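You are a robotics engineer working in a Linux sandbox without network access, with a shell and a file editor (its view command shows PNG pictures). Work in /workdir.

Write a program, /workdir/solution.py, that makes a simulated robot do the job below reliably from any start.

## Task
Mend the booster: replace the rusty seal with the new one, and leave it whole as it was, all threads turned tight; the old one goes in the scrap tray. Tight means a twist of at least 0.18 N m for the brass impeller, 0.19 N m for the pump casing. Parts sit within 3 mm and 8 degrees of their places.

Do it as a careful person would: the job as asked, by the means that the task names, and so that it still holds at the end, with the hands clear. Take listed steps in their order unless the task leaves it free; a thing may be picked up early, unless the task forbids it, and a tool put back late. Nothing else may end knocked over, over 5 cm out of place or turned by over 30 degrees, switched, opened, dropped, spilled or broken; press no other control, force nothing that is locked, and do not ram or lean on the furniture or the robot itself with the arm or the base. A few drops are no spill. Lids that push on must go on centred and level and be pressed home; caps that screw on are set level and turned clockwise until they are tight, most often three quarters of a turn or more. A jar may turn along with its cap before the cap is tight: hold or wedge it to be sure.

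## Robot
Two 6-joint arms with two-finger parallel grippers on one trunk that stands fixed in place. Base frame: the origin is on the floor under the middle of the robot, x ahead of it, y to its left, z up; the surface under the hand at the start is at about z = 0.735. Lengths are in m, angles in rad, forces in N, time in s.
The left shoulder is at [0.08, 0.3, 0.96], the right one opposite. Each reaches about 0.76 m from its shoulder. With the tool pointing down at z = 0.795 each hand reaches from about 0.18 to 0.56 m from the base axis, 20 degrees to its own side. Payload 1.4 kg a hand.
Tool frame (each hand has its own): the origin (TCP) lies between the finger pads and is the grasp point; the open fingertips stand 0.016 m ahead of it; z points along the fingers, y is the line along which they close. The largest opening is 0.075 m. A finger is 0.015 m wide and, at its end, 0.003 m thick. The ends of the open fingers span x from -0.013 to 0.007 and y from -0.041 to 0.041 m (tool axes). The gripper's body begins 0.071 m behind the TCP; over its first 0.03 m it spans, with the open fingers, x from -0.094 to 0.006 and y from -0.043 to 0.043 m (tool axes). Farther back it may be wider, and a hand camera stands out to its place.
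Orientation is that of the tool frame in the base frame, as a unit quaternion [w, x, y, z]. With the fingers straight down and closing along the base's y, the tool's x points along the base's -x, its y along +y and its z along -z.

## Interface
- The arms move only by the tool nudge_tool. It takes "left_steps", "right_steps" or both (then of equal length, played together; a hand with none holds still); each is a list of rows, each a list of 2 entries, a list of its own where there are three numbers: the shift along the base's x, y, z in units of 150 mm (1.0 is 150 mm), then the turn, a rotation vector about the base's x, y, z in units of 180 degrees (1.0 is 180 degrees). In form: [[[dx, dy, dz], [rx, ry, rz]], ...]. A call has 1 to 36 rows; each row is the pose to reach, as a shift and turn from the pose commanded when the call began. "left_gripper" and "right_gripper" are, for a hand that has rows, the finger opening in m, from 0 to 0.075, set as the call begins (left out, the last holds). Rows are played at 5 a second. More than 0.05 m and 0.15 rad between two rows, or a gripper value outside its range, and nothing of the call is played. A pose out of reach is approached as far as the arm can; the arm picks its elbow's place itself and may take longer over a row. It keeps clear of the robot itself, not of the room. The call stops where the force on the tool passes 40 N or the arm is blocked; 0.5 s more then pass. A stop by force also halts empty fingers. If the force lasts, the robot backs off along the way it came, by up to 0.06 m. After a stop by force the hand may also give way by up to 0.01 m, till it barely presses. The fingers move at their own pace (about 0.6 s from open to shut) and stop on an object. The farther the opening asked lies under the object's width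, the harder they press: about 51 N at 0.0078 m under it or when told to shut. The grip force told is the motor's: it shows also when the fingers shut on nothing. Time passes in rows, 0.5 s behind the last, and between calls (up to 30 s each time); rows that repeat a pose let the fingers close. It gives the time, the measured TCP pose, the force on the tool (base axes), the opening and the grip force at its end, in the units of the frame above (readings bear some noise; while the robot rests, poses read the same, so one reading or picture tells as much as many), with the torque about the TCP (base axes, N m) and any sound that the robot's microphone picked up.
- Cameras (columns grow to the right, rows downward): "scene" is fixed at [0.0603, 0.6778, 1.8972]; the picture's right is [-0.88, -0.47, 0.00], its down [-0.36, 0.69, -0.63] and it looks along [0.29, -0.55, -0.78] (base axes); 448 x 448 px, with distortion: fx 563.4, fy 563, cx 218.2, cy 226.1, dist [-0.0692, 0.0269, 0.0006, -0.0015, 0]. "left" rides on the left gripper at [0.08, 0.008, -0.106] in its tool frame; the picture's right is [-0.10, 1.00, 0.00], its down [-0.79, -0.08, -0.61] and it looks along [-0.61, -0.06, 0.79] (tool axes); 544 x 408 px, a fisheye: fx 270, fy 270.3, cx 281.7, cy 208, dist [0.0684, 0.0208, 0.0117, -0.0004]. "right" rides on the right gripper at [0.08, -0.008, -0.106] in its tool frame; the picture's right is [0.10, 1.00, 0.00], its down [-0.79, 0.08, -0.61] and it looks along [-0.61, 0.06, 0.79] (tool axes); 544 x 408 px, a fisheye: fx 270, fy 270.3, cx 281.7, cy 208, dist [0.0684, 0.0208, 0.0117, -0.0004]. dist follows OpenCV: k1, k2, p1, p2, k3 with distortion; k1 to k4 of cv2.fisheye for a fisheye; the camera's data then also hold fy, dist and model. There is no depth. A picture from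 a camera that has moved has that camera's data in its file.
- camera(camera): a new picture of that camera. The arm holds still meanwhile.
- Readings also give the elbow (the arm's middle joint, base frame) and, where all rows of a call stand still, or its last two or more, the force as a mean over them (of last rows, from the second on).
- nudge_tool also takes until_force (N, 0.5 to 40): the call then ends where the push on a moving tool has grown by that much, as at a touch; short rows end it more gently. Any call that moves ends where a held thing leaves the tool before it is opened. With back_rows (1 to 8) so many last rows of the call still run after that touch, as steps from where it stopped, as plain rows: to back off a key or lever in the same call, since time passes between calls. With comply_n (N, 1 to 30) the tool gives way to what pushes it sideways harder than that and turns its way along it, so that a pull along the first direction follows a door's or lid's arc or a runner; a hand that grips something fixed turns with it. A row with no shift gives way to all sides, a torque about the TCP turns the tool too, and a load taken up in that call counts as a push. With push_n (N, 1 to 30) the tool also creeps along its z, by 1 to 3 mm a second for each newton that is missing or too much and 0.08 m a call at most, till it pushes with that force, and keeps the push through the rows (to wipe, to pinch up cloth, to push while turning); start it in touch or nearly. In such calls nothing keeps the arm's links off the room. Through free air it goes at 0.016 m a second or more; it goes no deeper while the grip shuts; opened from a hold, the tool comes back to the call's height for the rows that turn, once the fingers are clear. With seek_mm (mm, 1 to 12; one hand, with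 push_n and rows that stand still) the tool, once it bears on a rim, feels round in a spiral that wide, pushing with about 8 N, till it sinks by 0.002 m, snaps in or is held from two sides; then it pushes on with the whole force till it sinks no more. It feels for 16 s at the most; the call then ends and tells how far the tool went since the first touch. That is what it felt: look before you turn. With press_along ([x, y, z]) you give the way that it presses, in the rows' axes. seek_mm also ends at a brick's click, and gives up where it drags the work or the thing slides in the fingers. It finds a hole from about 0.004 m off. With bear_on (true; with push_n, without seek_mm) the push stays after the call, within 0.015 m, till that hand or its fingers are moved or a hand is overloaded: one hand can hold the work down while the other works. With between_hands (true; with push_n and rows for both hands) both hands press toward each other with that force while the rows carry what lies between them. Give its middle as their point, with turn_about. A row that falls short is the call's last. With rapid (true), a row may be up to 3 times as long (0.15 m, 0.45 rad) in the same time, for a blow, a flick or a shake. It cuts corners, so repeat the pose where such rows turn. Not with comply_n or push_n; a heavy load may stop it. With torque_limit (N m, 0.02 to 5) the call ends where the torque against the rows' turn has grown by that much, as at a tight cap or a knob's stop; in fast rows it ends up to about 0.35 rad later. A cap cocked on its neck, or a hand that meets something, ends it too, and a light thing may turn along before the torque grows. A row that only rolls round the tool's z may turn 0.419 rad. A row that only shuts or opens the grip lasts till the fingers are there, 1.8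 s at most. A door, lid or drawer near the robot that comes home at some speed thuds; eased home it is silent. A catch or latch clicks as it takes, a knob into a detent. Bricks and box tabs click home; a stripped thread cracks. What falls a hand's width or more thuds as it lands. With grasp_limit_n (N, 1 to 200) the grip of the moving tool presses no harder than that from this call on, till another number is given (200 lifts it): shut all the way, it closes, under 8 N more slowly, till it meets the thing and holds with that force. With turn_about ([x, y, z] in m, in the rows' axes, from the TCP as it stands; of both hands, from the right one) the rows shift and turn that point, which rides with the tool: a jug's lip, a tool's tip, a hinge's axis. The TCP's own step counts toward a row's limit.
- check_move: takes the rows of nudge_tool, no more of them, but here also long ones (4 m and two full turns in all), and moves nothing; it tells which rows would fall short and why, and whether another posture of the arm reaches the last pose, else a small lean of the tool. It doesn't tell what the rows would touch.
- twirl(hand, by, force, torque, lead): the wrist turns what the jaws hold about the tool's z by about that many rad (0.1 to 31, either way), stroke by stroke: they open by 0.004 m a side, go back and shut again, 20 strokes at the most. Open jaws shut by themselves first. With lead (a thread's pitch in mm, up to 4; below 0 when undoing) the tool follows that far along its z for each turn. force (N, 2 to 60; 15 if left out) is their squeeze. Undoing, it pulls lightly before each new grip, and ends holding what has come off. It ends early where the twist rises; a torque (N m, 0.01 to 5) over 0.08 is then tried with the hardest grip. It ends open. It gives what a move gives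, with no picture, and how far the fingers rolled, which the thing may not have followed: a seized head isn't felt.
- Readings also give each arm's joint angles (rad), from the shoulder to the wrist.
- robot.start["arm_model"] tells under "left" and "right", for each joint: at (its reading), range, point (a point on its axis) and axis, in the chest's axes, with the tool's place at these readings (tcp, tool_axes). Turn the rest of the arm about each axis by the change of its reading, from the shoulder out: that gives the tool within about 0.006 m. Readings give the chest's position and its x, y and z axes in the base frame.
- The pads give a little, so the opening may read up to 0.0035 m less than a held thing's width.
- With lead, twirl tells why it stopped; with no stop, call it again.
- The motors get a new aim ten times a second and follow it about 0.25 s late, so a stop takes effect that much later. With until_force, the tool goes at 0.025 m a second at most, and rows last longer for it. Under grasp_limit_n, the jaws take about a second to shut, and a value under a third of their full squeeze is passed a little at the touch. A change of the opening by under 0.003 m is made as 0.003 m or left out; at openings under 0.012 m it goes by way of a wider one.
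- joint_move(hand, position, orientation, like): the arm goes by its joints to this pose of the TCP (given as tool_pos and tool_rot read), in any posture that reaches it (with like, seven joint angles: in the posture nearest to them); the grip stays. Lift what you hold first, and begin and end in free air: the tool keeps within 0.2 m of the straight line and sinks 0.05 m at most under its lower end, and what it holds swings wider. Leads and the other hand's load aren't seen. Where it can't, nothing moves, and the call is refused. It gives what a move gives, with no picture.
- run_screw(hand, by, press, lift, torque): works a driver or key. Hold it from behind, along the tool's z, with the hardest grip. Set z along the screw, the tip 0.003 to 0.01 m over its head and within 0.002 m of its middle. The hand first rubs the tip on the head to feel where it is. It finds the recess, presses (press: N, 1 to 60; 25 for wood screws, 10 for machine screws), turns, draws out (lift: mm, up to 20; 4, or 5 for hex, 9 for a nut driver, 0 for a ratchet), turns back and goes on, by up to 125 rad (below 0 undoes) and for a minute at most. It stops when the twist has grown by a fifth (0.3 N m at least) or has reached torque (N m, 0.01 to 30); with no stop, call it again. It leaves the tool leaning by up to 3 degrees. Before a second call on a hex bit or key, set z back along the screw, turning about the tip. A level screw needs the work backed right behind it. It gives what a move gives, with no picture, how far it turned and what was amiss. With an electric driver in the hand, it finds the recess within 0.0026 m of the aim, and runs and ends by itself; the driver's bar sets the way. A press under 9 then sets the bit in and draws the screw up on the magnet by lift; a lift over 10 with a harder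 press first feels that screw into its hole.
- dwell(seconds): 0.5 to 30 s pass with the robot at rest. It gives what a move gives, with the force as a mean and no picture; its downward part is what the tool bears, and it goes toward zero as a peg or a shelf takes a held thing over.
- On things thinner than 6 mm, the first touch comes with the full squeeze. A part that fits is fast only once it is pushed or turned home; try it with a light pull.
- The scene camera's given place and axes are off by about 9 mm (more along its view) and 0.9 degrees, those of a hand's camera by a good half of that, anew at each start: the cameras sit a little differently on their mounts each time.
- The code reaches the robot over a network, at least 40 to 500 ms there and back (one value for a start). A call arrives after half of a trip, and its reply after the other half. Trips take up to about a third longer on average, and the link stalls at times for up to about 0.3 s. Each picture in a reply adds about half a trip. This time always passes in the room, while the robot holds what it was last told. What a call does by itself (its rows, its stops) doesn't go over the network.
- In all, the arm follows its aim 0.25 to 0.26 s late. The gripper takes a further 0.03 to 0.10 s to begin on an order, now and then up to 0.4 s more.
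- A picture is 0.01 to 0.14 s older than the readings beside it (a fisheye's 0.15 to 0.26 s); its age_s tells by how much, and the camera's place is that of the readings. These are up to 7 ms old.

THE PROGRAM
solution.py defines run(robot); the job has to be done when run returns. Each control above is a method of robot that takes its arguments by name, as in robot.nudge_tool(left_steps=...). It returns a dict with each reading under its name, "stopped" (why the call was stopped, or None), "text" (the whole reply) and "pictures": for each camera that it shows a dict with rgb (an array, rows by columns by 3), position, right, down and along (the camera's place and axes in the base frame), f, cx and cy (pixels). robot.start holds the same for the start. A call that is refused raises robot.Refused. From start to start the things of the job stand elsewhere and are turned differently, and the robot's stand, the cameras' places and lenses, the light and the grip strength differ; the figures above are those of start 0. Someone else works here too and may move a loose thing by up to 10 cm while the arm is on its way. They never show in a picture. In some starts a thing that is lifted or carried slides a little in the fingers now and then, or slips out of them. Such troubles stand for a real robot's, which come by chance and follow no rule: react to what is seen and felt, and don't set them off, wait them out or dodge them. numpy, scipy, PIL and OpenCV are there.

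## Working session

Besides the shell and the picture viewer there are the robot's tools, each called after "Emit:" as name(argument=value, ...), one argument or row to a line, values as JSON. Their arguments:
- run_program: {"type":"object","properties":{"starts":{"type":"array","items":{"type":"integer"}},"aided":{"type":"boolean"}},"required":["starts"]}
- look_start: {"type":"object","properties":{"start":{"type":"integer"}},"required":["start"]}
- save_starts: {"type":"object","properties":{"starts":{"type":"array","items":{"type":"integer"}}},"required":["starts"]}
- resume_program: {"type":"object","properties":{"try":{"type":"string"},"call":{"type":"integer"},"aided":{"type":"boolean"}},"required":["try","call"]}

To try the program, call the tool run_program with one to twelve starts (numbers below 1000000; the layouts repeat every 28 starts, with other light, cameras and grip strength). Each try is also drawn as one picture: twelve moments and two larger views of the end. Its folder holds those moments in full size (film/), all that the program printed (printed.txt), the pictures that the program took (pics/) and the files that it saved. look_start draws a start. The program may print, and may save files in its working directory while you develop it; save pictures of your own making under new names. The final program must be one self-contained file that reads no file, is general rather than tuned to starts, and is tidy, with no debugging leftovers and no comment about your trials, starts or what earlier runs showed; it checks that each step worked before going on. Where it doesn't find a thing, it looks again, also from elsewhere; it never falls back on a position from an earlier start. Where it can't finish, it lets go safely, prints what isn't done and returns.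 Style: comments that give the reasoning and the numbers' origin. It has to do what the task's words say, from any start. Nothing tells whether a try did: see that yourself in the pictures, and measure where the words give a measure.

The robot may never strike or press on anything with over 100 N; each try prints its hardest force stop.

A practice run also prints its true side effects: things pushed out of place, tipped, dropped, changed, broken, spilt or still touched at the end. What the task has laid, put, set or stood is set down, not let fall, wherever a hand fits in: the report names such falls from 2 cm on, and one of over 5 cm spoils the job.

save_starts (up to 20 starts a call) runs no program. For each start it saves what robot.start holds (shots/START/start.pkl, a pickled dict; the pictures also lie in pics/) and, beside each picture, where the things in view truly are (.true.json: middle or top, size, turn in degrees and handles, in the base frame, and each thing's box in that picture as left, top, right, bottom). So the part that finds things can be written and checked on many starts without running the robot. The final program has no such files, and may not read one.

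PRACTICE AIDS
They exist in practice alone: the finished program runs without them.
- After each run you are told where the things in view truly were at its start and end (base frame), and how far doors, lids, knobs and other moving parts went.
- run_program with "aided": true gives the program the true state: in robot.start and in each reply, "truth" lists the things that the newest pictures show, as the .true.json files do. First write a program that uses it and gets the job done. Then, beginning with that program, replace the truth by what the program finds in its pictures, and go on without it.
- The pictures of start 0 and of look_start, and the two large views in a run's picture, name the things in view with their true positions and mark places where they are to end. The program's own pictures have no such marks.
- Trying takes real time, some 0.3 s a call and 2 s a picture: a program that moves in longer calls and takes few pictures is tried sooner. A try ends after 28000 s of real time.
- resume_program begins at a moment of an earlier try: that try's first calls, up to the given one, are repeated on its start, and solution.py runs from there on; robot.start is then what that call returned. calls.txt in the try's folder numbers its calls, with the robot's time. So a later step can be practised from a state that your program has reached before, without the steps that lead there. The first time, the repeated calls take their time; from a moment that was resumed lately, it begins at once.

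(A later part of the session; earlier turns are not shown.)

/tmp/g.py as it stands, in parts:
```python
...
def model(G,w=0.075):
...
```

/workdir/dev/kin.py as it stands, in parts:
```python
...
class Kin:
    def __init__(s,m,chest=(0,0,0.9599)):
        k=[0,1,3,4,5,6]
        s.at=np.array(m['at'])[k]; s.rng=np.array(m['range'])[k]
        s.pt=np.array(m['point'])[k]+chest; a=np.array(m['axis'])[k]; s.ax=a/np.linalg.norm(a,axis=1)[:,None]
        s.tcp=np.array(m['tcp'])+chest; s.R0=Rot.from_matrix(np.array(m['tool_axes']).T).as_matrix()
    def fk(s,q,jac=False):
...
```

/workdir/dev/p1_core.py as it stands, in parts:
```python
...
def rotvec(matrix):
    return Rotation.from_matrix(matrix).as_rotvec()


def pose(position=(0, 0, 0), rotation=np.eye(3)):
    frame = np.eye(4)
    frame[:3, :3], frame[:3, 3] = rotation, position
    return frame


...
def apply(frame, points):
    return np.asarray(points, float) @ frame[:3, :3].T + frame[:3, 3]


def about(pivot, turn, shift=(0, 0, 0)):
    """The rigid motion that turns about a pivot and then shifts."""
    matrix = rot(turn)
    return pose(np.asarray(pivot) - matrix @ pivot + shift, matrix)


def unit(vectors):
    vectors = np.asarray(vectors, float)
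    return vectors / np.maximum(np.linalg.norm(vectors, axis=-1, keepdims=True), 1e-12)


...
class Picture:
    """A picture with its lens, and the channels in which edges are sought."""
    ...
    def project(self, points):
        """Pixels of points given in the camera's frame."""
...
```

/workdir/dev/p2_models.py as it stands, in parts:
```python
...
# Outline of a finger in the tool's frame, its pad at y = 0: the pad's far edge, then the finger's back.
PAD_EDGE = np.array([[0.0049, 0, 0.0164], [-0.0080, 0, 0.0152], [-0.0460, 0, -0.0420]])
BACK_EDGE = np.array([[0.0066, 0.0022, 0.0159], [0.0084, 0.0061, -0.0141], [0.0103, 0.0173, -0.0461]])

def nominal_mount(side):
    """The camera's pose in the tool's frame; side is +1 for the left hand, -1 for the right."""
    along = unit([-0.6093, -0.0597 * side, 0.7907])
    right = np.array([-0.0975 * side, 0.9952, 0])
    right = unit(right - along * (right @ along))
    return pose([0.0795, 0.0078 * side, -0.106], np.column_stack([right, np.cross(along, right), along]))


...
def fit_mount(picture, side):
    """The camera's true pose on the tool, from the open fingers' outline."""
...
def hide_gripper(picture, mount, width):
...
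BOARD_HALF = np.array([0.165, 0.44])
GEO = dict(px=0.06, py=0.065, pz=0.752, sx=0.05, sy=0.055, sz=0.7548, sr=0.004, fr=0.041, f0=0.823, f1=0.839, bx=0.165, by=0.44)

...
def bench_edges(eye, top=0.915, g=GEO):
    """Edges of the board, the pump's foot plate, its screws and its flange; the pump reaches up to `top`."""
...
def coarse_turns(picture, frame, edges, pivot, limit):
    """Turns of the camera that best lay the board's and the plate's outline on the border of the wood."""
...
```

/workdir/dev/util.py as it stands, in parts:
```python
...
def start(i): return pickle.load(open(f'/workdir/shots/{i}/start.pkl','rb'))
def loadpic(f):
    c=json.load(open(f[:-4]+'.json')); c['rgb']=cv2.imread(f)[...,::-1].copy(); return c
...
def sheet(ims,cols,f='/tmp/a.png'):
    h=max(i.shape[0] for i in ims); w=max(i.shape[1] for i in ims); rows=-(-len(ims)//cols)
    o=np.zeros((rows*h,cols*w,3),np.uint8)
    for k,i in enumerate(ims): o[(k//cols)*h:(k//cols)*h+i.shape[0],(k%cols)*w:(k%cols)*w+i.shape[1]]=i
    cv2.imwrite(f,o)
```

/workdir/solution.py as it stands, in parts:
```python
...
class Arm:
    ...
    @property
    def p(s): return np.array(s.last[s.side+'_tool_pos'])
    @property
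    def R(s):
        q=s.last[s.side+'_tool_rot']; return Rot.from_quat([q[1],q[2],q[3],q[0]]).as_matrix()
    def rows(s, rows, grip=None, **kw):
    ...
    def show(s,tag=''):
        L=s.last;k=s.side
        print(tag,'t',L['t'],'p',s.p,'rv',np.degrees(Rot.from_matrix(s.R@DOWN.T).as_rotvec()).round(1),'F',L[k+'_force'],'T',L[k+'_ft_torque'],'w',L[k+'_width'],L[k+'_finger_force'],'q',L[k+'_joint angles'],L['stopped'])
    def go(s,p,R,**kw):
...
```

```bash
cd /workdir; python3 - <<'EOF'
s=open('dev/p2_models.py').read()
s=s.replace("[[0.0049, 0, 0.0164], [-0.0080, 0, 0.0152], [-0.0460, 0, -0.0420]]","[[0.0049, 0, 0.0166], [-0.0081, 0, 0.0153], [-0.0463, 0, -0.0420]]")
s=s.replace("[[0.0066, 0.0022, 0.0159], [0.0084, 0.0061, -0.0141], [0.0103, 0.0173, -0.0461]]","[[0.0070, 0.0022, 0.0159], [0.0088, 0.0061, -0.0144], [0.0106, 0.0173, -0.0461]]")
s=s.replace("GEO = dict(px=0.06, py=0.065, pz=0.752, sx=0.05, sy=0.055, sz=0.7548, sr=0.004, fr=0.041, f0=0.823, f1=0.839, bx=0.165, by=0.44)","GEO = dict(px=0.0599, py=0.0648, pz=0.7543, sx=0.0493, sy=0.0543, sz=0.7577, sr=0.0032, fr=0.042, f0=0.826, f1=0.837, bx=0.165, by=0.44)")
open('dev/p2_models.py','w').write(s)
EOF
cat > dev/env.py <<'EOF'
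import sys,time,re; sys.path.insert(0,'/workdir/dev')
from util import *
for _f in sorted(glob.glob('/workdir/dev/p[1-3]_*.py'))+['/workdir/dev/ba.py']: exec(compile(open(_f).read(),_f,'exec'))
def locate(d,side,M,C,width=0.075,top=0.915):
    p=Picture(d); hide_gripper(p,M,width)
    tool=p.given@inv(nominal_mount(side)); cam=pose(-np.r_[C[:2],0])@tool@M; piv=cam[:3,3]
    st=coarse_turns(p,inv(cam),bench_edges(piv,top),piv,0.12)
    b=max([Fit(p,inv(cam),lambda e:bench_edges(e,top),[.012]*3+[.06]*3,[14,10,7,5,3,2,2],piv,s) for s in st+[None]],key=lambda f:f.merit)
    return p,b
def rectify(p,frame,origin,ex,ey,xr,yr,S=8,gamma=0.55,grid=True):
    """view of a plane; xr, yr in mm; y upward"""
    xs=np.arange(xr[0],xr[1],1/S); ys=np.arange(yr[1],yr[0],-1/S); X,Y=np.meshgrid(xs,ys)
    P=np.asarray(origin)+X[...,None]*1e-3*ex+Y[...,None]*1e-3*ey
    m=p.project(apply(frame,P)).astype(np.float32)
    im=cv2.remap(np.ascontiguousarray(p.data['rgb'][...,::-1]),m,None,cv2.INTER_CUBIC)
    im=(255*(im/255.)**gamma).astype(np.uint8)
    if grid:
        for x in range(-(-xr[0]//5)*5,xr[1],5):
            for y in range(-(-yr[0]//5)*5,yr[1],5): cv2.circle(im,(int((x-xr[0])*S),int((yr[1]-y)*S)),1,(0,255,0) if x%10==0 and y%10==0 else (255,255,0),-1)
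        for x in range(-(-xr[0]//10)*10,xr[1],10): cv2.putText(im,str(x),(int((x-xr[0])*S)-8,12),0,.4,(0,0,255))
        for y in range(-(-yr[0]//10)*10,yr[1],10): cv2.putText(im,str(y),(0,int((yr[1]-y)*S)+4),0,.4,(0,0,255))
    return im
def side_view(p,frame,xr,yr,c=(0,0,0),**k):
    eye=inv(frame)[:3,3]; d=unit((np.asarray(c)-eye)*[1,1,0]); return rectify(p,frame,np.asarray(c,float),np.cross(d,UP),UP,xr,yr,**k)
def top_view(p,frame,z,r,c=(0,0),**k): return rectify(p,frame,np.array([c[0],c[1],z]),np.array([1.,0,0]),np.array([0,1.,0]),(-r,r),(-r,r),**k)
EOF
cat > /tmp/v.py <<'EOF'
exec(open('/workdir/dev/env.py').read())
M=inv(fit_mount(Picture(start(0)['pictures']['left']),1).frame)
L=lambda k:locate(loadpic(f'/workdir/runs/004_start0/pics/{k}_left.png'),1,M,[.432,0])
p,b=L('020'); print(inv(b.frame)[:3,3]); a=side_view(p,b.frame,(-50,50),(810,920),S=6)
p,b=L('010'); c=top_view(p,b.frame,0.912,45,S=6)
p,b=L('008'); d=top_view(p,b.frame,0.912,45,S=6)
sheet([a,c,d],3)
EOF
python3 /tmp/v.py
```

```text
[-0.1795  0.136   0.8893]
```

View /tmp/a.png

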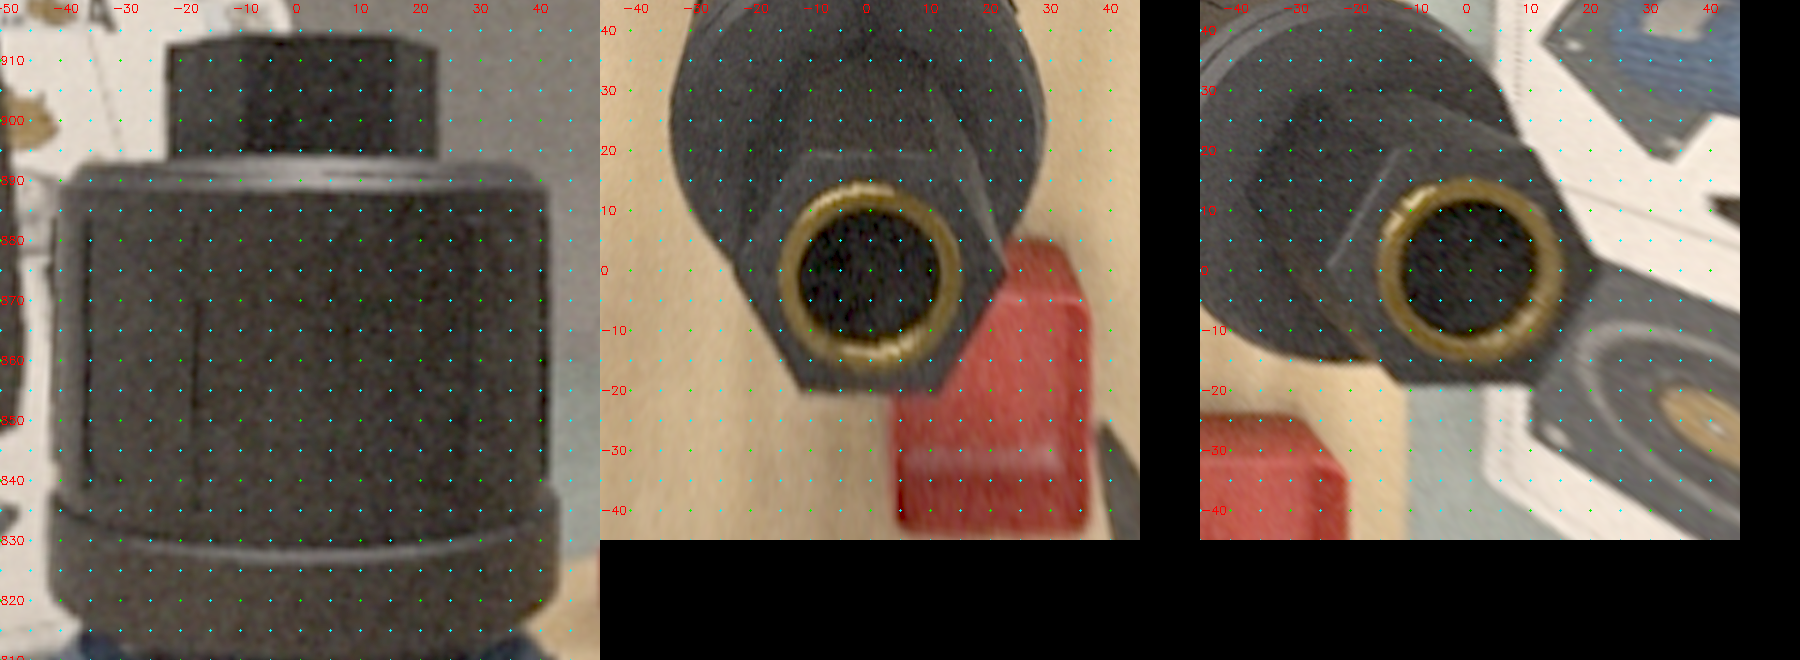

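```bash
cd /workdir; cat > dev/p4_arm.py <<'EOF'
# ---------------------------------------------------------------- one arm

class Trouble(Exception):
    """A step that can't be finished."""


def gap(target, frame):
    """Shift and turn, in the outer frame's axes, that take a pose to the target."""
    return np.r_[target[:3, 3] - frame[:3, 3], rotvec(target[:3, :3] @ frame[:3, :3].T)]


def moved(frame, change):
    return pose(frame[:3, 3] + change[:3], rot(change[3:]) @ frame[:3, :3])


class Kinematics:
    """The arm's six joints, as robot.start describes them."""

    def __init__(self, model, chest):
        real = [k for k, axis in enumerate(model["axis"]) if np.any(axis)]
        self.home, self.limits = np.array(model["at"])[real], np.array(model["range"])[real]
        self.points, self.axes = np.array(model["point"])[real] + chest, unit(np.array(model["axis"])[real])
        self.tool = pose(np.array(model["tcp"]) + chest,
                         Rotation.from_matrix(np.array(model["tool_axes"]).T).as_matrix())

    def forward(self, angles):
        """The tool's pose and its Jacobian."""
        frame, axes, points = np.eye(4), [], []
        for point, axis, angle in zip(self.points, self.axes, angles - self.home):
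            axes.append(frame[:3, :3] @ axis)
            points.append(apply(frame, point))
            frame = frame @ about(point, axis * angle)
        frame = frame @ self.tool
        return frame, np.vstack([np.cross(axes, frame[:3, 3] - points).T, np.transpose(axes)])

    def inverse(self, target, angles):
        """The joint angles nearest to `angles` that reach the target, and by how much they miss it."""
        for _ in range(40):
            frame, jacobian = self.forward(angles)
            miss = gap(target, frame)
            if np.linalg.norm(miss) < 2e-5:
                break
            step = np.linalg.solve(jacobian.T @ jacobian + 5e-5 * np.eye(6), jacobian.T @ miss)
            angles = np.clip(angles + step * min(1, 0.4 / np.abs(step).max()), *self.limits.T)
        return angles, np.linalg.norm(miss)


class Arm:
    """Moves a hand to true poses in the pump's frame.

    The readings come from the motors, whose zeros are off by degrees. Every picture that shows the board gives
    the tool's true pose; from these come the joints' offsets, and the newest one corrects what they leave over.
    """

    def __init__(self, robot, name):
        self.robot, self.name, self.side = robot, name, 1 if name == "left" else -1
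        self.kinematics = Kinematics(robot.start["arm_model"][name], np.array(robot.start["chest position"]))
        self.angles = self.kinematics.home
        self.take(robot.start)
        self.command = self.read
        self.mount = nominal_mount(self.side)
        self.offsets, self.shift, self.rest = np.zeros(6), np.zeros(3), np.zeros(6)
        self.fixes = []

    def take(self, reply):
        self.reply = reply
        w, *xyz = reply[self.name + "_tool_rot"]
        self.read = pose(reply[self.name + "_tool_pos"], Rotation.from_quat([*xyz, w]).as_matrix())
        self.angles = self.kinematics.inverse(self.read, self.angles)[0]
        self.force, self.torque = np.array(reply[self.name + "_force"]), np.array(reply[self.name + "_ft_torque"])
        self.width, self.squeeze = reply[self.name + "_width"], reply[self.name + "_finger_force"]

    def true_pose(self, angles):
        frame = self.kinematics.forward(angles + self.offsets)[0]
        return moved(frame, self.rest + np.r_[self.shift, 0, 0, 0])

    @property
    def tool(self):
        """Where the tool truly is."""
        return self.true_pose(self.angles)

    @property
    def aim(self):
        """Where it would truly be if it followed its command exactly."""
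        return self.true_pose(self.kinematics.inverse(self.command, self.angles)[0])

    def angles_for(self, target, near=None):
        near = self.angles if near is None else near
        angles, miss = self.kinematics.inverse(moved(target, -self.rest - np.r_[self.shift, 0, 0, 0]),
                                               near + self.offsets)
        return angles - self.offsets, miss

    def learn(self, tool, free=True):
        """Take in a true pose of the tool; only those of a free arm tell of the joints' offsets."""
        if free:
            self.fixes = self.fixes[-24:] + [(self.angles, tool)]
            weight = np.repeat([1 / 0.0015, 1 / 0.006], 3)
            # The offsets of the big joints are under a degree, those of the wrist up to five.
            prior = np.diag(1 / np.array([0.015, 0.015, 0.015, 0.05, 0.05, 0.05, 1, 1, 1])**2)
            for _ in range(3):
                information, pull = prior.copy(), -prior @ np.r_[self.offsets, 0, 0, 0]
                for angles, seen in self.fixes:
                    frame, jacobian = self.kinematics.forward(angles + self.offsets)
                    slopes = np.hstack([jacobian, np.eye(6)[:, :3]]) * weight[:, None]
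                    information += slopes.T @ slopes
                    pull += slopes.T @ ((gap(seen, frame) - np.r_[self.shift, 0, 0, 0]) * weight)
                step = np.linalg.solve(information, pull)
                self.offsets, self.shift = self.offsets + step[:6], self.shift + step[6:]
        self.rest = np.zeros(6)
        self.rest = gap(tool, self.tool)

    def play(self, poses, grip=None, **options):
        """Play true poses as rows; tells why the call was stopped, if it was."""
        angles, commands = self.angles, []
        for target in poses:
            angles = self.angles_for(target, angles)[0]
            commands.append(self.kinematics.forward(angles)[0])
        return self.send(commands, grip, **options)

    def send(self, commands, grip=None, **options):
        rows, last = [], self.command
        for command in commands:
            change = gap(command, last)
            count = max(1, int(np.ceil(max(np.linalg.norm(change[:3]) / 0.045, np.linalg.norm(change[3:]) / 0.14))))
            rows += [moved(last, change * k / count) for k in range(1, count + 1)]
            last = command
        for first in range(0, len(rows), 36):
            batch = rows[first:first + 36]
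            changes = [gap(row, self.command) for row in batch]
            call = {self.name + "_steps": [[(c[:3] / 0.15).tolist(), (c[3:] / np.pi).tolist()] for c in changes]}
            if grip is not None:
                call[self.name + "_gripper"] = float(np.clip(grip, 0, MAX_OPEN))
            self.take(self.robot.nudge_tool(**call, **options))
            self.command = batch[-1]
            stop = self.reply["stopped"] or next((key for key in self.reply if "out of reach" in key), None)
            if stop:
                self.command = self.read
                return stop
        return None

    def line(self, target, step=0.025, hold=1):
        start = self.aim
        change = gap(target, start)
        count = max(1, int(np.ceil(max(np.linalg.norm(change[:3]) / step, np.linalg.norm(change[3:]) / 0.1))))
        return [moved(start, change * k / count) for k in range(1, count + 1)] + [target] * hold

    def go(self, target, step=0.025, grip=None, hold=1, **options):
        return self.play(self.line(target, step, hold), grip, **options)

    def jaws(self, width, rows=4, **options):
        self.send([self.command] * rows, width, **options)

    def picture(self):
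        picture = Picture(self.robot.camera(camera=self.name)["pictures"][self.name])
        hide_gripper(picture, self.mount, self.width)
        return picture
EOF
cat > dev/dbg.py <<'EOF'
np.set_printoptions(suppress=True,linewidth=220,precision=4)
def mm(v): return (np.asarray(v)*1000).round(1)
def gp(g): return f'{mm(g[:3])} {np.degrees(g[3:]).round(1)}'
def tr(reply,names):
    return ' | '.join(f"{t['name']} {t['centre']} y{t['yaw']} t{t['tilt']}" for t in reply.get('truth',[]) if 'centre' in t and any(n in t['name'] for n in names) and 'repair' not in t['name'])
def st(a,tag='',names=()):
    ex={k:v for k,v in a.reply.items() if not (k.startswith(('left_','right_','chest')) or k in('t','text','truth','pictures','arm_model') or 'joints allow' in k or v is None)}
    print(tag,'t',a.reply['t'],'read-cmd',gp(gap(a.read,a.command)),'F',a.force,'T',a.torque,'w',a.width,a.squeeze,ex or '',tr(a.reply,names))
DOWN=np.diag([-1.,1,-1])
GRASP=np.array([-0.002,0,0.007])
def grasp_pose(point,yaw,tilt):
    R=rot(UP*yaw)@rot([0,-tilt,0])@DOWN
    return pose(np.asarray(point)-R@GRASP,R)
def fix(a,top=0.915,free=True,wide=False,cover=()):
    p=a.picture(); cam=a.tool@a.mount; piv=cam[:3,3]; model=lambda e:bench_edges(e,top)
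    if wide:
        S=coarse_turns(p,inv(cam),model(piv),piv,0.12)
        b=max([Fit(p,inv(cam),model,[.012]*3+[.06]*3,[14,10,7,5,3,2,2],piv,s) for s in S+[None]],key=lambda f:f.merit)
    else: b=Fit(p,inv(cam),model,[.004]*3+[.02]*3,[10,7,5,3,2,2],piv)
    tool=inv(b.frame)@inv(a.mount); print('   fix',round(b.share,2),round(b.support),'surprise',gp(gap(tool,a.tool)))
    a.learn(tool,free); return p,b
def begin(robot,C):
    A={}
    for h in('left','right'):
        a=A[h]=Arm(robot,h); a.shift=-np.r_[C[:2],0]
        if h in robot.start['pictures'] and robot.start['t']==0: a.mount=inv(fit_mount(Picture(robot.start['pictures'][h]),a.side).frame)
    return A
def radial(a): 
    s=a.kinematics.points[0]+a.shift; return np.arctan2(-s[1],-s[0])
import pickle
def save(A,f='state.pkl'): pickle.dump({h:{k:v for k,v in a.__dict__.items() if k not in('robot','reply','kinematics')} for h,a in A.items()},open(f,'wb'))
EOF
cat > dev/mk.sh <<'EOF'
#!/bin/bash
cd /workdir; for f in dev/p[1-4]_*.py dev/dbg.py $1; do cat $f; echo; echo; done > solution.py
EOF
chmod +x dev/mk.sh; cat > /tmp/e1.py <<'EOF'
def run(robot):
    A=begin(robot,[0.432,0]); a=A['left']; T=np.radians(22); y0=radial(a); N=('casing',)
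    a.go(grasp_pose([-0.07*np.cos(y0),-0.07*np.sin(y0),0.96],y0,T)); st(a); fix(a,wide=True)
    for dy in(0.8,0,-0.8):
        a.go(grasp_pose([0,0,0.95],y0+dy,T)); st(a); fix(a)
    print(np.degrees(a.offsets),a.shift)
    y=np.radians(-120+30)+0  # jaws across flats
    y=np.radians(-60)
    for k in range(8):
        a.go(grasp_pose([0,0,0.95 if k==0 else 0.9066],y,T),grip=0.06); st(a,'at'); fix(a)
        a.go(grasp_pose([0,0,0.9066],y,T),0.01); st(a,'down',N)
        a.jaws(0); st(a,'shut',N); fix(a,free=False); a.rest*=0
        for j in range(3):
            a.play([grasp_pose([0,0,0.9076],y+np.radians(j*20+i*4),T) for i in range(1,6)]); st(a,'turn',N)
        fix(a,free=False); a.rest*=0
        a.jaws(0.06); st(a,'open',N)
EOF
dev/mk.sh /tmp/e1.py
```

```text
(no output)
```

Emit:
run_program(
  starts=[0],
  aided=true,
)

```text
start 0: the program ran to its end; ended at 113 s after 88 calls; force stops 0; side effects: bp casing is still touched; picture: runs/005_start0/film.png
truly, at the start (base frame, m): new seal middle [0.398, 0.193, 0.757], turned 146.0 degrees; pump casing middle [0.432, 0.0, 0.876], turned -90.0 degrees; scrap tray top [0.502, -0.255, 0.751], turned -90.0 degrees; scrap tray middle [0.502, -0.255, 0.759], turned -90.0 degrees; booster pump body middle [0.439, 0.0, 0.808], turned -90.0 degrees; seal repair kit board middle [0.432, 0.0, 0.757], turned -90.0 degrees; seal repair leaflet middle [0.744, -0.038, 0.868], turned -91.0 degrees
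truly, at the end (base frame, m): new seal middle [0.398, 0.193, 0.757], turned 146.0 degrees; pump casing middle [0.432, 0.0, 0.879], turned -47.0 degrees; scrap tray top [0.502, -0.255, 0.751], turned -90.0 degrees; booster pump body middle [0.439, 0.0, 0.808], turned -90.0 degrees; seal repair kit board middle [0.432, 0.0, 0.757], turned -90.0 degrees; scrap tray middle [0.502, -0.255, 0.759], turned -90.0 degrees; seal repair leaflet middle [0.744, -0.038, 0.868], turned -91.0 degrees
2] [ 0.2 -0.3 -0.4] F [-1.4  1.  -0.2] T [-0.01  0.   -0.06] w 0.0602 0.1  pump casing [0.432, 0.0, 0.878] y-134.0 t0
at t 90.5 read-cmd [-0.1 -1.5  1.1] [-0.4 -0.5  0.4] F [-1.7  0.4 -1.2] T [ 0.   -0.05  0.01] w 0.0602 0.1  
   fix 0.93 183 surprise [ 0.2 -0.3  0.1] [ 0. -0. -0.]
down t 91.8 read-cmd [-0.1 -0.5  1.4] [-0.1 -0.3  0.1] F [-1.4  0.7  0. ] T [ 0.   -0.02  0.01] w 0.0602 0.2  pump casing [0.432, 0.0, 0.878] y-147.0 t0
shut t 93.4 read-cmd [ 0.4 -0.6  1.2] [-0.2 -0.2  0.1] F [-1.3  1.   0. ] T [-0.03 -0.24  0.03] w 0.0398 51.0  pump casing [0.432, 0.0, 0.878] y-148.0 t0
   fix 0.93 186 surprise [0.  0.3 0. ] [-0. -0. -0.]
turn t 95.1 read-cmd [0.6 0.2 0.8] [-0.1 -0.2 -0.7] F [ 0.6 -1.5  0.3] T [ 0.2  -0.06 -0.1 ] w 0.0398 50.9  pump casing [0.432, 0.0, 0.878] y-129.0 t0
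turn t 97.0 read-cmd [ 0.1 -0.6  0.5] [-0.1 -0.3 -0.6] F [-5.7  4.7 -1.4] T [-0.06 -0.41 -0.05] w 0.0398 50.8  pump casing [0.432, 0.0, 0.878] y-109.0 t0
turn t 98.8 read-cmd [0.4 0.2 1.5] [-0.3 -0.3 -0.5] F [ 2.9 -2.   1.1] T [ 0.08 -0.13 -0.04] w 0.0395 50.5  pump casing [0.432, 0.0, 0.879] y-89.0 t0
   fix 0.96 164 surprise [-1.2 -0.  -1.4] [ 0.2 -0.2  0.1]
open t 100.6 read-cmd [0.5 0.4 1.1] [-0.3 -0.3 -0.4] F [ 0.2 -0.4  0.3] T [ 0.04  0.05 -0.04] w 0.0596 0.1  pump casing [0.432, 0.0, 0.879] y-89.0 t0
at t 103.6 read-cmd [ 0.  -0.3  1.5] [-0.1 -0.5  0.5] F [-2.5  0.7 -0.3] T [ 0.03 -0.03  0.05] w 0.0596 0.2  
   fix 0.93 184 surprise [ 0.1 -0.3  0.2] [-0.   0.  -0.1]
down t 104.8 read-cmd [-0.1 -0.6  1.6] [-0.1 -0.5  0.3] F [ 0.9  0.1 -0.7] T [0.04 0.   0.03] w 0.0596 0.1  pump casing [0.432, 0.0, 0.878] y-107.0 t0
shut t 106.4 read-cmd [-0.3 -0.3  1.6] [ 0.  -0.3  0.2] F [ 0.5 -0.7  1.1] T [ 0.   -0.1   0.03] w 0.0442 51.6  pump casing [0.432, 0.0, 0.878] y-107.0 t0
   fix 0.93 185 surprise [ 0.4  0.3 -0. ] [-0.  0.  0.]
turn t 108.2 read-cmd [0.2 0.6 0.9] [ 0.  -0.1 -0.7] F [ 0.   0.3 -1.5] T [ 0.21 -0.07 -0.06] w 0.0442 51.1  pump casing [0.432, 0.0, 0.879] y-88.0 t0
turn t 109.8 read-cmd [0.5 0.5 0.7] [-0.1 -0.3 -0.9] F [-0.4 -0.5 -0.4] T [ 0.54  0.13 -0.11] w 0.0442 50.8  pump casing [0.432, 0.0, 0.879] y-68.0 t0
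turn t 111.4 read-cmd [0.4 0.7 1.3] [-0.  -0.4 -0.7] F [-4.6  2.9 -1. ] T [ 0.2  -0.18 -0.07] w 0.0442 51.1  pump casing [0.432, 0.0, 0.879] y-48.0 t0
   fix 0.96 166 surprise [-1.5 -0.6 -0.9] [ 0.2 -0.3 -0.2]
open t 113.2 read-cmd [0.7 0.7 1.6] [-0.  -0.6 -0.7] F [-0.7 -0.7 -0.1] T [ 0.05 -0.02 -0.05] w 0.0602 0.1  pump casing [0.432, 0.0, 0.879] y-47.0 t0
```

```bash
cd /workdir; head -62 runs/005_start0/printed.txt | sed 's/pump casing//'
```

```text
 t 3.2 read-cmd [-1.5  1.1  0.2] [-0.2  0.3  0.3] F [-1.   0.8 -1.2] T [-0.01  0.02  0.02] w 0.075 0.0  
   fix 0.96 267 surprise [-7.7 -7.3  5.3] [-4.1 -1.8  3.2]
 t 5.9 read-cmd [0.1 1.3 0.1] [-0.  -0.  -0.1] F [-6.1  5.2 -2.3] T [ 0.   -0.01 -0.01] w 0.075 0.0  
   fix 0.98 163 surprise [-0.2 -0.4 -1.2] [ 0.  -0.1 -0. ]
 t 8.5 read-cmd [-0.5 -0.2 -2.9] [0.3 0.3 0.4] F [ 1.7 -1.4  1.3] T [ 0.01 -0.03  0.03] w 0.075 0.1  
   fix 0.92 196 surprise [ 0.4 -0.7 -0.2] [-0.   0.3 -0.3]
 t 11.1 read-cmd [-0.8 -0.3  1.1] [ 0.1 -0.   0.3] F [-2.   0.3 -0.5] T [0.02 0.03 0.01] w 0.075 0.1  
   fix 0.94 167 surprise [1.  1.2 0.9] [0.2 0.3 0.3]
[ 0.0934 -0.018  -0.2299 -3.5947 -0.6419  3.8222] [-0.4483  0.007  -0.0002]
at t 13.2 read-cmd [ 1.   0.8 -2.8] [0.2 0.4 0. ] F [ 2.  -1.7  0.8] T [-0.02  0.01 -0.01] w 0.0599 0.1  
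   fix 0.93 207 surprise [ 0.6  0.8 -0.4] [-0.  -0.3  0. ]
down t 15.2 read-cmd [1.3 0.5 1.9] [-0.1 -0.3  0. ] F [1.4 0.5 1.4] T [ 0.02 -0.01 -0.01] w 0.0599 0.1   [0.432, 0.0, 0.876] y-90.0 t0
shut t 16.8 read-cmd [-0.3  0.3  0.9] [-0.3 -0.   0. ] F [ 2.6 -1.8  2. ] T [ 0.16  0.47 -0.05] w 0.0395 50.0   [0.432, 0.0, 0.876] y-90.0 t0
   fix 0.92 186 surprise [ 0.4 -0.2  0.2] [-0.1  0.2 -0.1]
turn t 18.6 read-cmd [-0.9 -0.2 -0.2] [-0.3  0.2 -1.5] F [-1.2  0.7  0.4] T [ 0.27  0.15 -0.19] w 0.0395 51.6   [0.432, 0.0, 0.876] y-72.0 t0
turn t 20.2 read-cmd [-0.9 -0.7  0.3] [-0.4  0.2 -0.5] F [-5.9  4.7 -0.5] T [-0.19 -0.33 -0.11] w 0.0395 51.2   [0.432, 0.0, 0.876] y-51.0 t0
turn t 22.0 read-cmd [-0.5 -0.   1.3] [-0.6  0.2 -0.2] F [ 1.1 -3.1  2.1] T [-0.2  -0.22 -0.09] w 0.0395 50.9   [0.432, 0.0, 0.876] y-30.0 t0
   fix 0.96 166 surprise [-0.5  0.1 -1.2] [ 0.1 -0.1 -0. ]
open t 24.2 read-cmd [-0.3  0.2  1.1] [-0.4  0.1  0.1] F [-2.7  1.8 -0.1] T [-0.03 -0.01 -0.02] w 0.0594 0.0   [0.432, 0.0, 0.876] y-30.0 t0
at t 27.2 read-cmd [-1.2 -1.3  0.7] [-0.  -0.2  0.2] F [-1.8  0.7 -0.4] T [-0.01 -0.03  0.04] w 0.0594 0.1  
   fix 0.92 186 surprise [ 0.5 -0.1  0.2] [ 0.1  0.1 -0.2]
down t 28.4 read-cmd [-0.7 -1.4  0.9] [ 0.1 -0.1  0.1] F [-0.6  0.9  1. ] T [-0.01 -0.02  0.  ] w 0.0594 0.0   [0.432, 0.0, 0.876] y-36.0 t0
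shut t 30.0 read-cmd [ 0.1 -0.4  0.4] [ 0.2 -0.2  0.1] F [-2.5  0.8 -0.3] T [-0.01 -0.08  0.03] w 0.0398 49.9   [0.432, 0.0, 0.876] y-32.0 t0
   fix 0.93 185 surprise [ 0.2  0.1 -0. ] [-0.  -0.  -0.1]
turn t 31.8 read-cmd [ 0.2 -0.  -0.3] [ 0.1  0.1 -0.9] F [-0.6 -0.2 -0.1] T [ 0.16 -0.13 -0.07] w 0.0398 49.2   [0.432, 0.0, 0.876] y-13.0 t0
turn t 33.5 read-cmd [ 0.3  0.3 -0.4] [-0.  -0.3 -1.1] F [-1.   0.3 -0.8] T [ 0.39  0.06 -0.06] w 0.0398 49.2   [0.432, 0.0, 0.876] y7.0 t0
turn t 35.1 read-cmd [ 0.1  0.3 -0.1] [-0.  -0.1 -0.7] F [-1.5  1.7 -0.8] T [ 0.2   0.01 -0.05] w 0.0398 49.3   [0.432, 0.0, 0.877] y28.0 t0
   fix 0.96 165 surprise [-0.9 -0.2 -0.6] [ 0.1 -0.2 -0. ]
open t 36.9 read-cmd [ 0.3  0.6 -0. ] [-0.  -0.1 -0.7] F [-0.3 -0.4 -0.5] T [-0.03 -0.01 -0.04] w 0.0599 0.2   [0.432, 0.0, 0.877] y28.0 t0
at t 39.9 read-cmd [-0.9 -1.4  1.3] [-0.  -0.1  0.1] F [ 1.9 -1.8 -0.5] T [0.01 0.02 0.02] w 0.0599 0.1  
   fix 0.92 185 surprise [0.6 0.2 0.1] [ 0.   0.1 -0.1]
down t 41.1 read-cmd [ 0.  -0.8  1.1] [-0.  -0.1  0. ] F [0.7 0.  0.1] T [0.   0.03 0.01] w 0.0599 0.0   [0.432, 0.0, 0.877] y20.0 t0
shut t 42.7 read-cmd [ 0.1 -0.9  1. ] [ 0.1 -0.2 -0. ] F [ 1.  -0.8  1.2] T [ 0.11 -0.02 -0.05] w 0.0426 50.9   [0.432, 0.0, 0.877] y21.0 t0
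   fix 0.92 183 surprise [ 0.4  0.3 -0.1] [-0.1 -0.   0.1]
turn t 44.5 read-cmd [ 0.3 -2.2  0.1] [-0.4 -0.2 -0.8] F [ 2.5 -2.3  1.2] T [ 0.05  0.07 -0.06] w 0.0409 43.4   [0.432, 0.0, 0.877] y44.0 t0
turn t 46.1 read-cmd [ 1.7  0.3 -0. ] [-0.4 -0.1 -0.7] F [-5.8  5.5 -1.5] T [-0.23 -0.23 -0.09] w 0.04 46.8   [0.432, 0.0, 0.877] y67.0 t0
turn t 47.7 read-cmd [ 0.9 -0.2  0.8] [-0.5 -0.  -0.2] F [-2.2  1.8 -1.1] T [ 0.03 -0.15 -0.06] w 0.0398 46.9   [0.432, 0.0, 0.877] y88.0 t0
   fix 0.96 163 surprise [-0.6  0.3 -1. ] [ 0.  -0.2  0.2]
open t 49.5 read-cmd [1.1 0.3 1. ] [-0.2 -0.3 -0.1] F [-0.3  1.3 -1. ] T [-0.09 -0.01 -0.04] w 0.0599 0.0   [0.432, 0.0, 0.877] y88.0 t0
at t 52.5 read-cmd [-0.6 -1.3  1.3] [-0.1 -0.2  0.2] F [-3.5  2.3 -1.3] T [ 0.   -0.04  0.03] w 0.0599 0.0  
   fix 0.92 183 surprise [ 0.4 -0.3  0.1] [-0.1  0.1 -0.1]
down t 53.7 read-cmd [-0.3 -1.6  1.5] [-0.3 -0.1  0.1] F [-2.2  0.2 -1. ] T [-0.01 -0.03  0.  ] w 0.0599 0.0   [0.432, 0.0, 0.877] y78.0 t0
shut t 55.3 read-cmd [ 0.1 -0.7  1.1] [-0.  -0.3  0.2] F [ 1.3 -1.6  1.5] T [ 0.13  0.01 -0.05] w 0.0434 51.1   [0.432, 0.0, 0.877] y78.0 t0
   fix 0.93 184 surprise [ 0.3  0.1 -0.2] [ 0.1 -0.1 -0. ]
turn t 57.1 read-cmd [ 0.2 -0.7  0.2] [ 0.1 -0.1 -0.6] F [-0.6 -0.6  0. ] T [ 0.25 -0.1  -0.07] w 0.0434 50.9   [0.432, 0.0, 0.877] y97.0 t0
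turn t 58.7 read-cmd [ 0.1 -0.9  0.8] [-0.1 -0.4 -1.1] F [ 2.5 -1.8  1. ] T [ 0.26  0.13 -0.09] w 0.0431 50.0   [0.432, 0.0, 0.877] y117.0 t0
turn t 60.4 read-cmd [0.7 0.6 0.7] [-0.  -0.5 -1.3] F [-1.6  1.8 -0.8] T [ 0.4   0.16 -0.08] w 0.0431 50.6   [0.432, 0.0, 0.877] y137.0 t0
   fix 0.97 164 surprise [-1.2 -0.4 -0.9] [ 0.2 -0.2  0. ]
open t 62.1 read-cmd [0.4 0.4 1. ] [-0.2 -0.4 -0.3] F [-1.4  0.6  0.5] T [ 0.02 -0.03 -0.01] w 0.0602 0.2   [0.432, 0.0, 0.877] y137.0 t0
at t 65.2 read-cmd [-0.7 -0.2  0.8] [-0.1 -0.1  0.4] F [-2.3  1.3  0.1] T [ 0.   -0.02  0.02] w 0.0602 0.0  
   fix 0.93 186 surprise [ 0.2 -0.3 -0. ] [ 0.  -0.  -0.1]
down t 66.3 read-cmd [-0.5 -0.5  0.7] [-0.1 -0.1  0.3] F [-1.6  1.1 -0.2] T [0.02 0.   0.02] w 0.0602 0.0   [0.432, 0.0, 0.877] y123.0 t0
shut t 68.0 read-cmd [-0.1 -0.3  0.6] [-0.  -0.3  0.1] F [-0.8  0.8 -0.1] T [ 0.12 -0.04  0.02] w 0.0454 51.0   [0.432, 0.0, 0.877] y123.0 t0
   fix 0.93 185 surprise [0.3 0.1 0.1] [0. 0. 0.]
turn t 69.8 read-cmd [0.4 0.1 0.2] [ 0.  -0.1 -0.8] F [ 2.1 -2.4  1.9] T [ 0.13 -0.34 -0.06] w 0.0454 51.4   [0.432, 0.0, 0.878] y142.0 t0
turn t 71.4 read-cmd [0.5 0.1 0.3] [-0.1 -0.3 -0.9] F [-0.9 -0.9  0.9] T [ 0.44  0.12 -0.05] w 0.0454 50.6   [0.432, 0.0, 0.878] y162.0 t0
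turn t 73.0 read-cmd [0.6 0.5 0.4] [ 0.  -0.3 -0.5] F [-3.8  3.  -1.7] T [ 0.21 -0.27 -0.08] w 0.0454 50.6   [0.432, 0.0, 0.878] y-178.0 t0
   fix 0.96 165 surprise [-1.4 -0.3 -0.8] [ 0.1 -0.3 -0.1]
open t 74.8 read-cmd [0.7 0.6 0.5] [ 0.1 -0.3 -0.6] F [-0.5  0.2  0. ] T [ 0.01 -0.03 -0.03] w 0.0605 0.0   [0.432, 0.0, 0.878] y-178.0 t0
at t 77.8 read-cmd [-0.7 -1.4  0.7] [-0.4 -0.4  0. ] F [-3.   2.4 -0.7] T [-0.01 -0.04  0.  ] w 0.0605 0.1  
   fix 0.93 184 surprise [ 0.3 -0.2  0.2] [ 0.   0.1 -0.1]
down t 79.0 read-cmd [-0.4 -1.5  1.2] [-0.3 -0.3 -0. ] F [-1.2  0.3 -0.7] T [-0.01 -0.02  0.05] w 0.0605 0.0   [0.432, 0.0, 0.878] y167.0 t0
```

```bash
cd /workdir; cat >> dev/dbg.py <<'EOF'
def thing(a,name):
    t=[t for t in a.reply['truth'] if name in t['name'] and 'centre' in t and 'repair' not in t['name']]
    return t[0] if t else None
def up(frame,dz): return moved(frame,np.r_[0,0,dz,0,0,0])
def unscrew(a,name,z,y,span,T,opening,lead,top,n=12):
    N=(name,)
    for k in range(n):
        a.go(grasp_pose([0,0,z],y,T),0.01); st(a,'down',N)
        a.jaws(0); st(a,'shut',N)
        m=int(span/0.1)+1
        a.play([grasp_pose([0,0,z+0.001+lead*span*i/m/6.283],y+span*i/m,T) for i in range(1,m+1)]); st(a,'turn',N)
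        z+=lead*span/6.283; z0=a.tool[2,3]; base=a.aim
        a.go(up(base,0.008),0.002); st(a,'pull %.1f'%((a.tool[2,3]-z0)*1000),N); fix(a,top,free=False); a.rest*=0
        if a.tool[2,3]-z0>0.005 and a.force[2]>-5: return True
        a.go(base,0.004); a.jaws(opening); st(a,'open',N)
        a.play([grasp_pose([0,0,z+0.002],y+span*(1-i/m),T) for i in range(0,m+1)]); fix(a,top)
EOF
cat > /tmp/e1.py <<'EOF'
def run(robot):
    A=begin(robot,[0.432,0]); a=A['left']; b=A['right']; T=np.radians(22); y0=radial(a); N=('casing',)
    a.go(grasp_pose([-0.07*np.cos(y0),-0.07*np.sin(y0),0.96],y0,T)); fix(a,wide=True)
    for dy in(0.8,-0.8):
        a.go(grasp_pose([0,0,0.95],y0+dy,T)); fix(a)
    y=np.radians(-60)
    a.go(grasp_pose([0,0,0.95],y,T),grip=0.065); fix(a)
    if unscrew(a,'casing',0.909,y,np.pi/3,T,0.065,0.0025,0.92,20):
        a.go(up(a.aim,0.055),0.005); st(a,'lift',('casing','diff')); fix(a,0.97)
    save(A)
EOF
dev/mk.sh /tmp/e1.py
```

```text
(no output)
```

Emit:
run_program(
  starts=[0],
  aided=true,
)

```text
start 0: the program ran to its end; ended at 286 s after 186 calls; force stops 0; side effects: bp casing is still touched; picture: runs/006_start0/film.png
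truly, at the start (base frame, m): new seal middle [0.398, 0.193, 0.757], turned 146.0 degrees; pump casing middle [0.432, 0.0, 0.876], turned -90.0 degrees; scrap tray top [0.502, -0.255, 0.751], turned -90.0 degrees; scrap tray middle [0.502, -0.255, 0.759], turned -90.0 degrees; booster pump body middle [0.439, 0.0, 0.808], turned -90.0 degrees; seal repair kit board middle [0.432, 0.0, 0.757], turned -90.0 degrees; seal repair leaflet middle [0.744, -0.038, 0.868], turned -91.0 degrees
truly, at the end (base frame, m): new seal middle [0.398, 0.193, 0.757], turned 146.0 degrees; white diffuser middle [0.422, -0.007, 0.863], turned -50.0 degrees; pump casing middle [0.427, -0.001, 0.939], turned -32.0 degrees; scrap tray top [0.502, -0.255, 0.751], turned -90.0 degrees; scrap tray middle [0.502, -0.255, 0.759], turned -90.0 degrees; booster pump body middle [0.427, -0.003, 0.808], turned -51.0 degrees; seal repair kit board middle [0.432, 0.0, 0.757], turned -90.0 degrees; seal repair leaflet middle [0.744, -0.038, 0.868], turned -91.0 degrees
.2 -0.4] F [ 1.1 -1.   0.1] T [0.04 0.03 0.02] w 0.0428 51.2  pump casing [0.429, 0.001, 0.882] y160.0 t0
turn t 253.6 read-cmd [-5.9 -6.4 -0.7] [ 0.6  1.  -9.2] F [ 0.5  1.  -1.9] T [ 0.1   0.05 -1.46] w 0.0398 49.7  pump casing [0.422, -0.007, 0.882] y-161.0 t0
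pull 5.1 t 255.4 read-cmd [-8.3 -2.1 -3.4] [ 0.1  1.6 -1.5] F [-2.3  1.4 -1.2] T [-0.04  0.01 -0.05] w 0.0398 50.0  pump casing [0.42, -0.003, 0.887] y-153.0 t1
   fix 0.56 109 surprise [ 0.7  2.6 -4.5] [-0.9  0.7 -0.4]
open t 258.4 read-cmd [-5.5 -2.1 -1.3] [-0.1  1.3 -0.9] F [-0.9  0.8 -0.3] T [ 0.01  0.04 -0.04] w 0.0647 0.0  pump casing [0.421, -0.001, 0.879] y-152.0 t7
   fix 0.64 129 surprise [ 0.2 -3.6  0.8] [0.3 0.2 0.5]
down t 262.6 read-cmd [-4.3 -1.5 -2.1] [ 1.1  0.9 -0.4] F [ 0.6 -1.2  0.3] T [-0.02  0.    0.02] w 0.0647 0.0  pump casing [0.421, -0.001, 0.879] y-152.0 t7
shut t 264.3 read-cmd [-5.8 -2.6 -2.6] [ 0.5  1.1 -0.4] F [-0.2 -1.3 -0.2] T [-0.02  0.03 -0.01] w 0.04 51.3  pump casing [0.423, -0.001, 0.879] y-152.0 t7
turn t 267.1 read-cmd [-10.7  -1.5  -1.9] [-0.7  2.6 -1.2] F [ 2.7 -1.4  0.7] T [-0.1   0.16 -0.09] w 0.04 50.8  pump casing [0.419, -0.001, 0.881] y-93.0 t6
pull 4.9 t 268.9 read-cmd [-8.  -0.7 -5. ] [-0.1  1.9 -0.6] F [-1.5  1.7 -1.4] T [-0.03  0.05  0.  ] w 0.04 51.2  pump casing [0.422, 0.0, 0.885] y-92.0 t6
   fix 0.54 115 surprise [-7.6  1.4  2.6] [ 0.3 -0.4  0.2]
open t 272.1 read-cmd [-5.2  0.5  2.1] [-0.1  1.2 -0.8] F [-0.2  0.7  0.6] T [ 0.02  0.06 -0.04] w 0.065 0.2  pump casing [0.425, -0.001, 0.879] y-92.0 t7
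   fix 0.61 123 surprise [-4.7 -3.1 -0.4] [ 0.  -0.9  0. ]
down t 276.4 read-cmd [-5.1 -1.5  0.7] [ 0.8  0.1 -0.4] F [-2.1  0.5  0. ] T [ 0.02 -0.01  0.01] w 0.065 0.0  pump casing [0.425, -0.001, 0.879] y-92.0 t7
shut t 278.0 read-cmd [-6.  -2.5  0.8] [ 0.2  0.8 -0.4] F [ 0.5 -0.3  1.1] T [ 0.05 -0.01 -0.02] w 0.04 51.1  pump casing [0.426, -0.001, 0.88] y-92.0 t8
turn t 280.8 read-cmd [-11.2  -0.8  -0.7] [-0.5  2.7 -1.1] F [-3.9  2.1 -1.4] T [-0.07  0.07 -0.02] w 0.04 51.3  pump casing [0.422, -0.001, 0.879] y-32.0 t6
pull 8.0 t 282.6 read-cmd [-6.7 -1.  -0.8] [-0.3  1.6 -0.7] F [ 0.6 -0.8  0.1] T [-0.03  0.09 -0.05] w 0.0398 50.7  pump casing [0.427, -0.002, 0.887] y-32.0 t5
   fix 0.55 114 surprise [-7.7 -2.6  4.9] [ 0.8 -0.   0.9]
lift t 286.0 read-cmd [-5.2 -1.7 -0.9] [-0.3  1.3 -0.7] F [ 2.7 -2.   0.3] T [ 0.01  0.05 -0.03] w 0.0398 50.4  pump casing [0.427, -0.002, 0.941] y-32.0 t5
   fix 0.67 121 surprise [-2.8  2.7 -1. ] [ 0.   0.3 -0.1]
```

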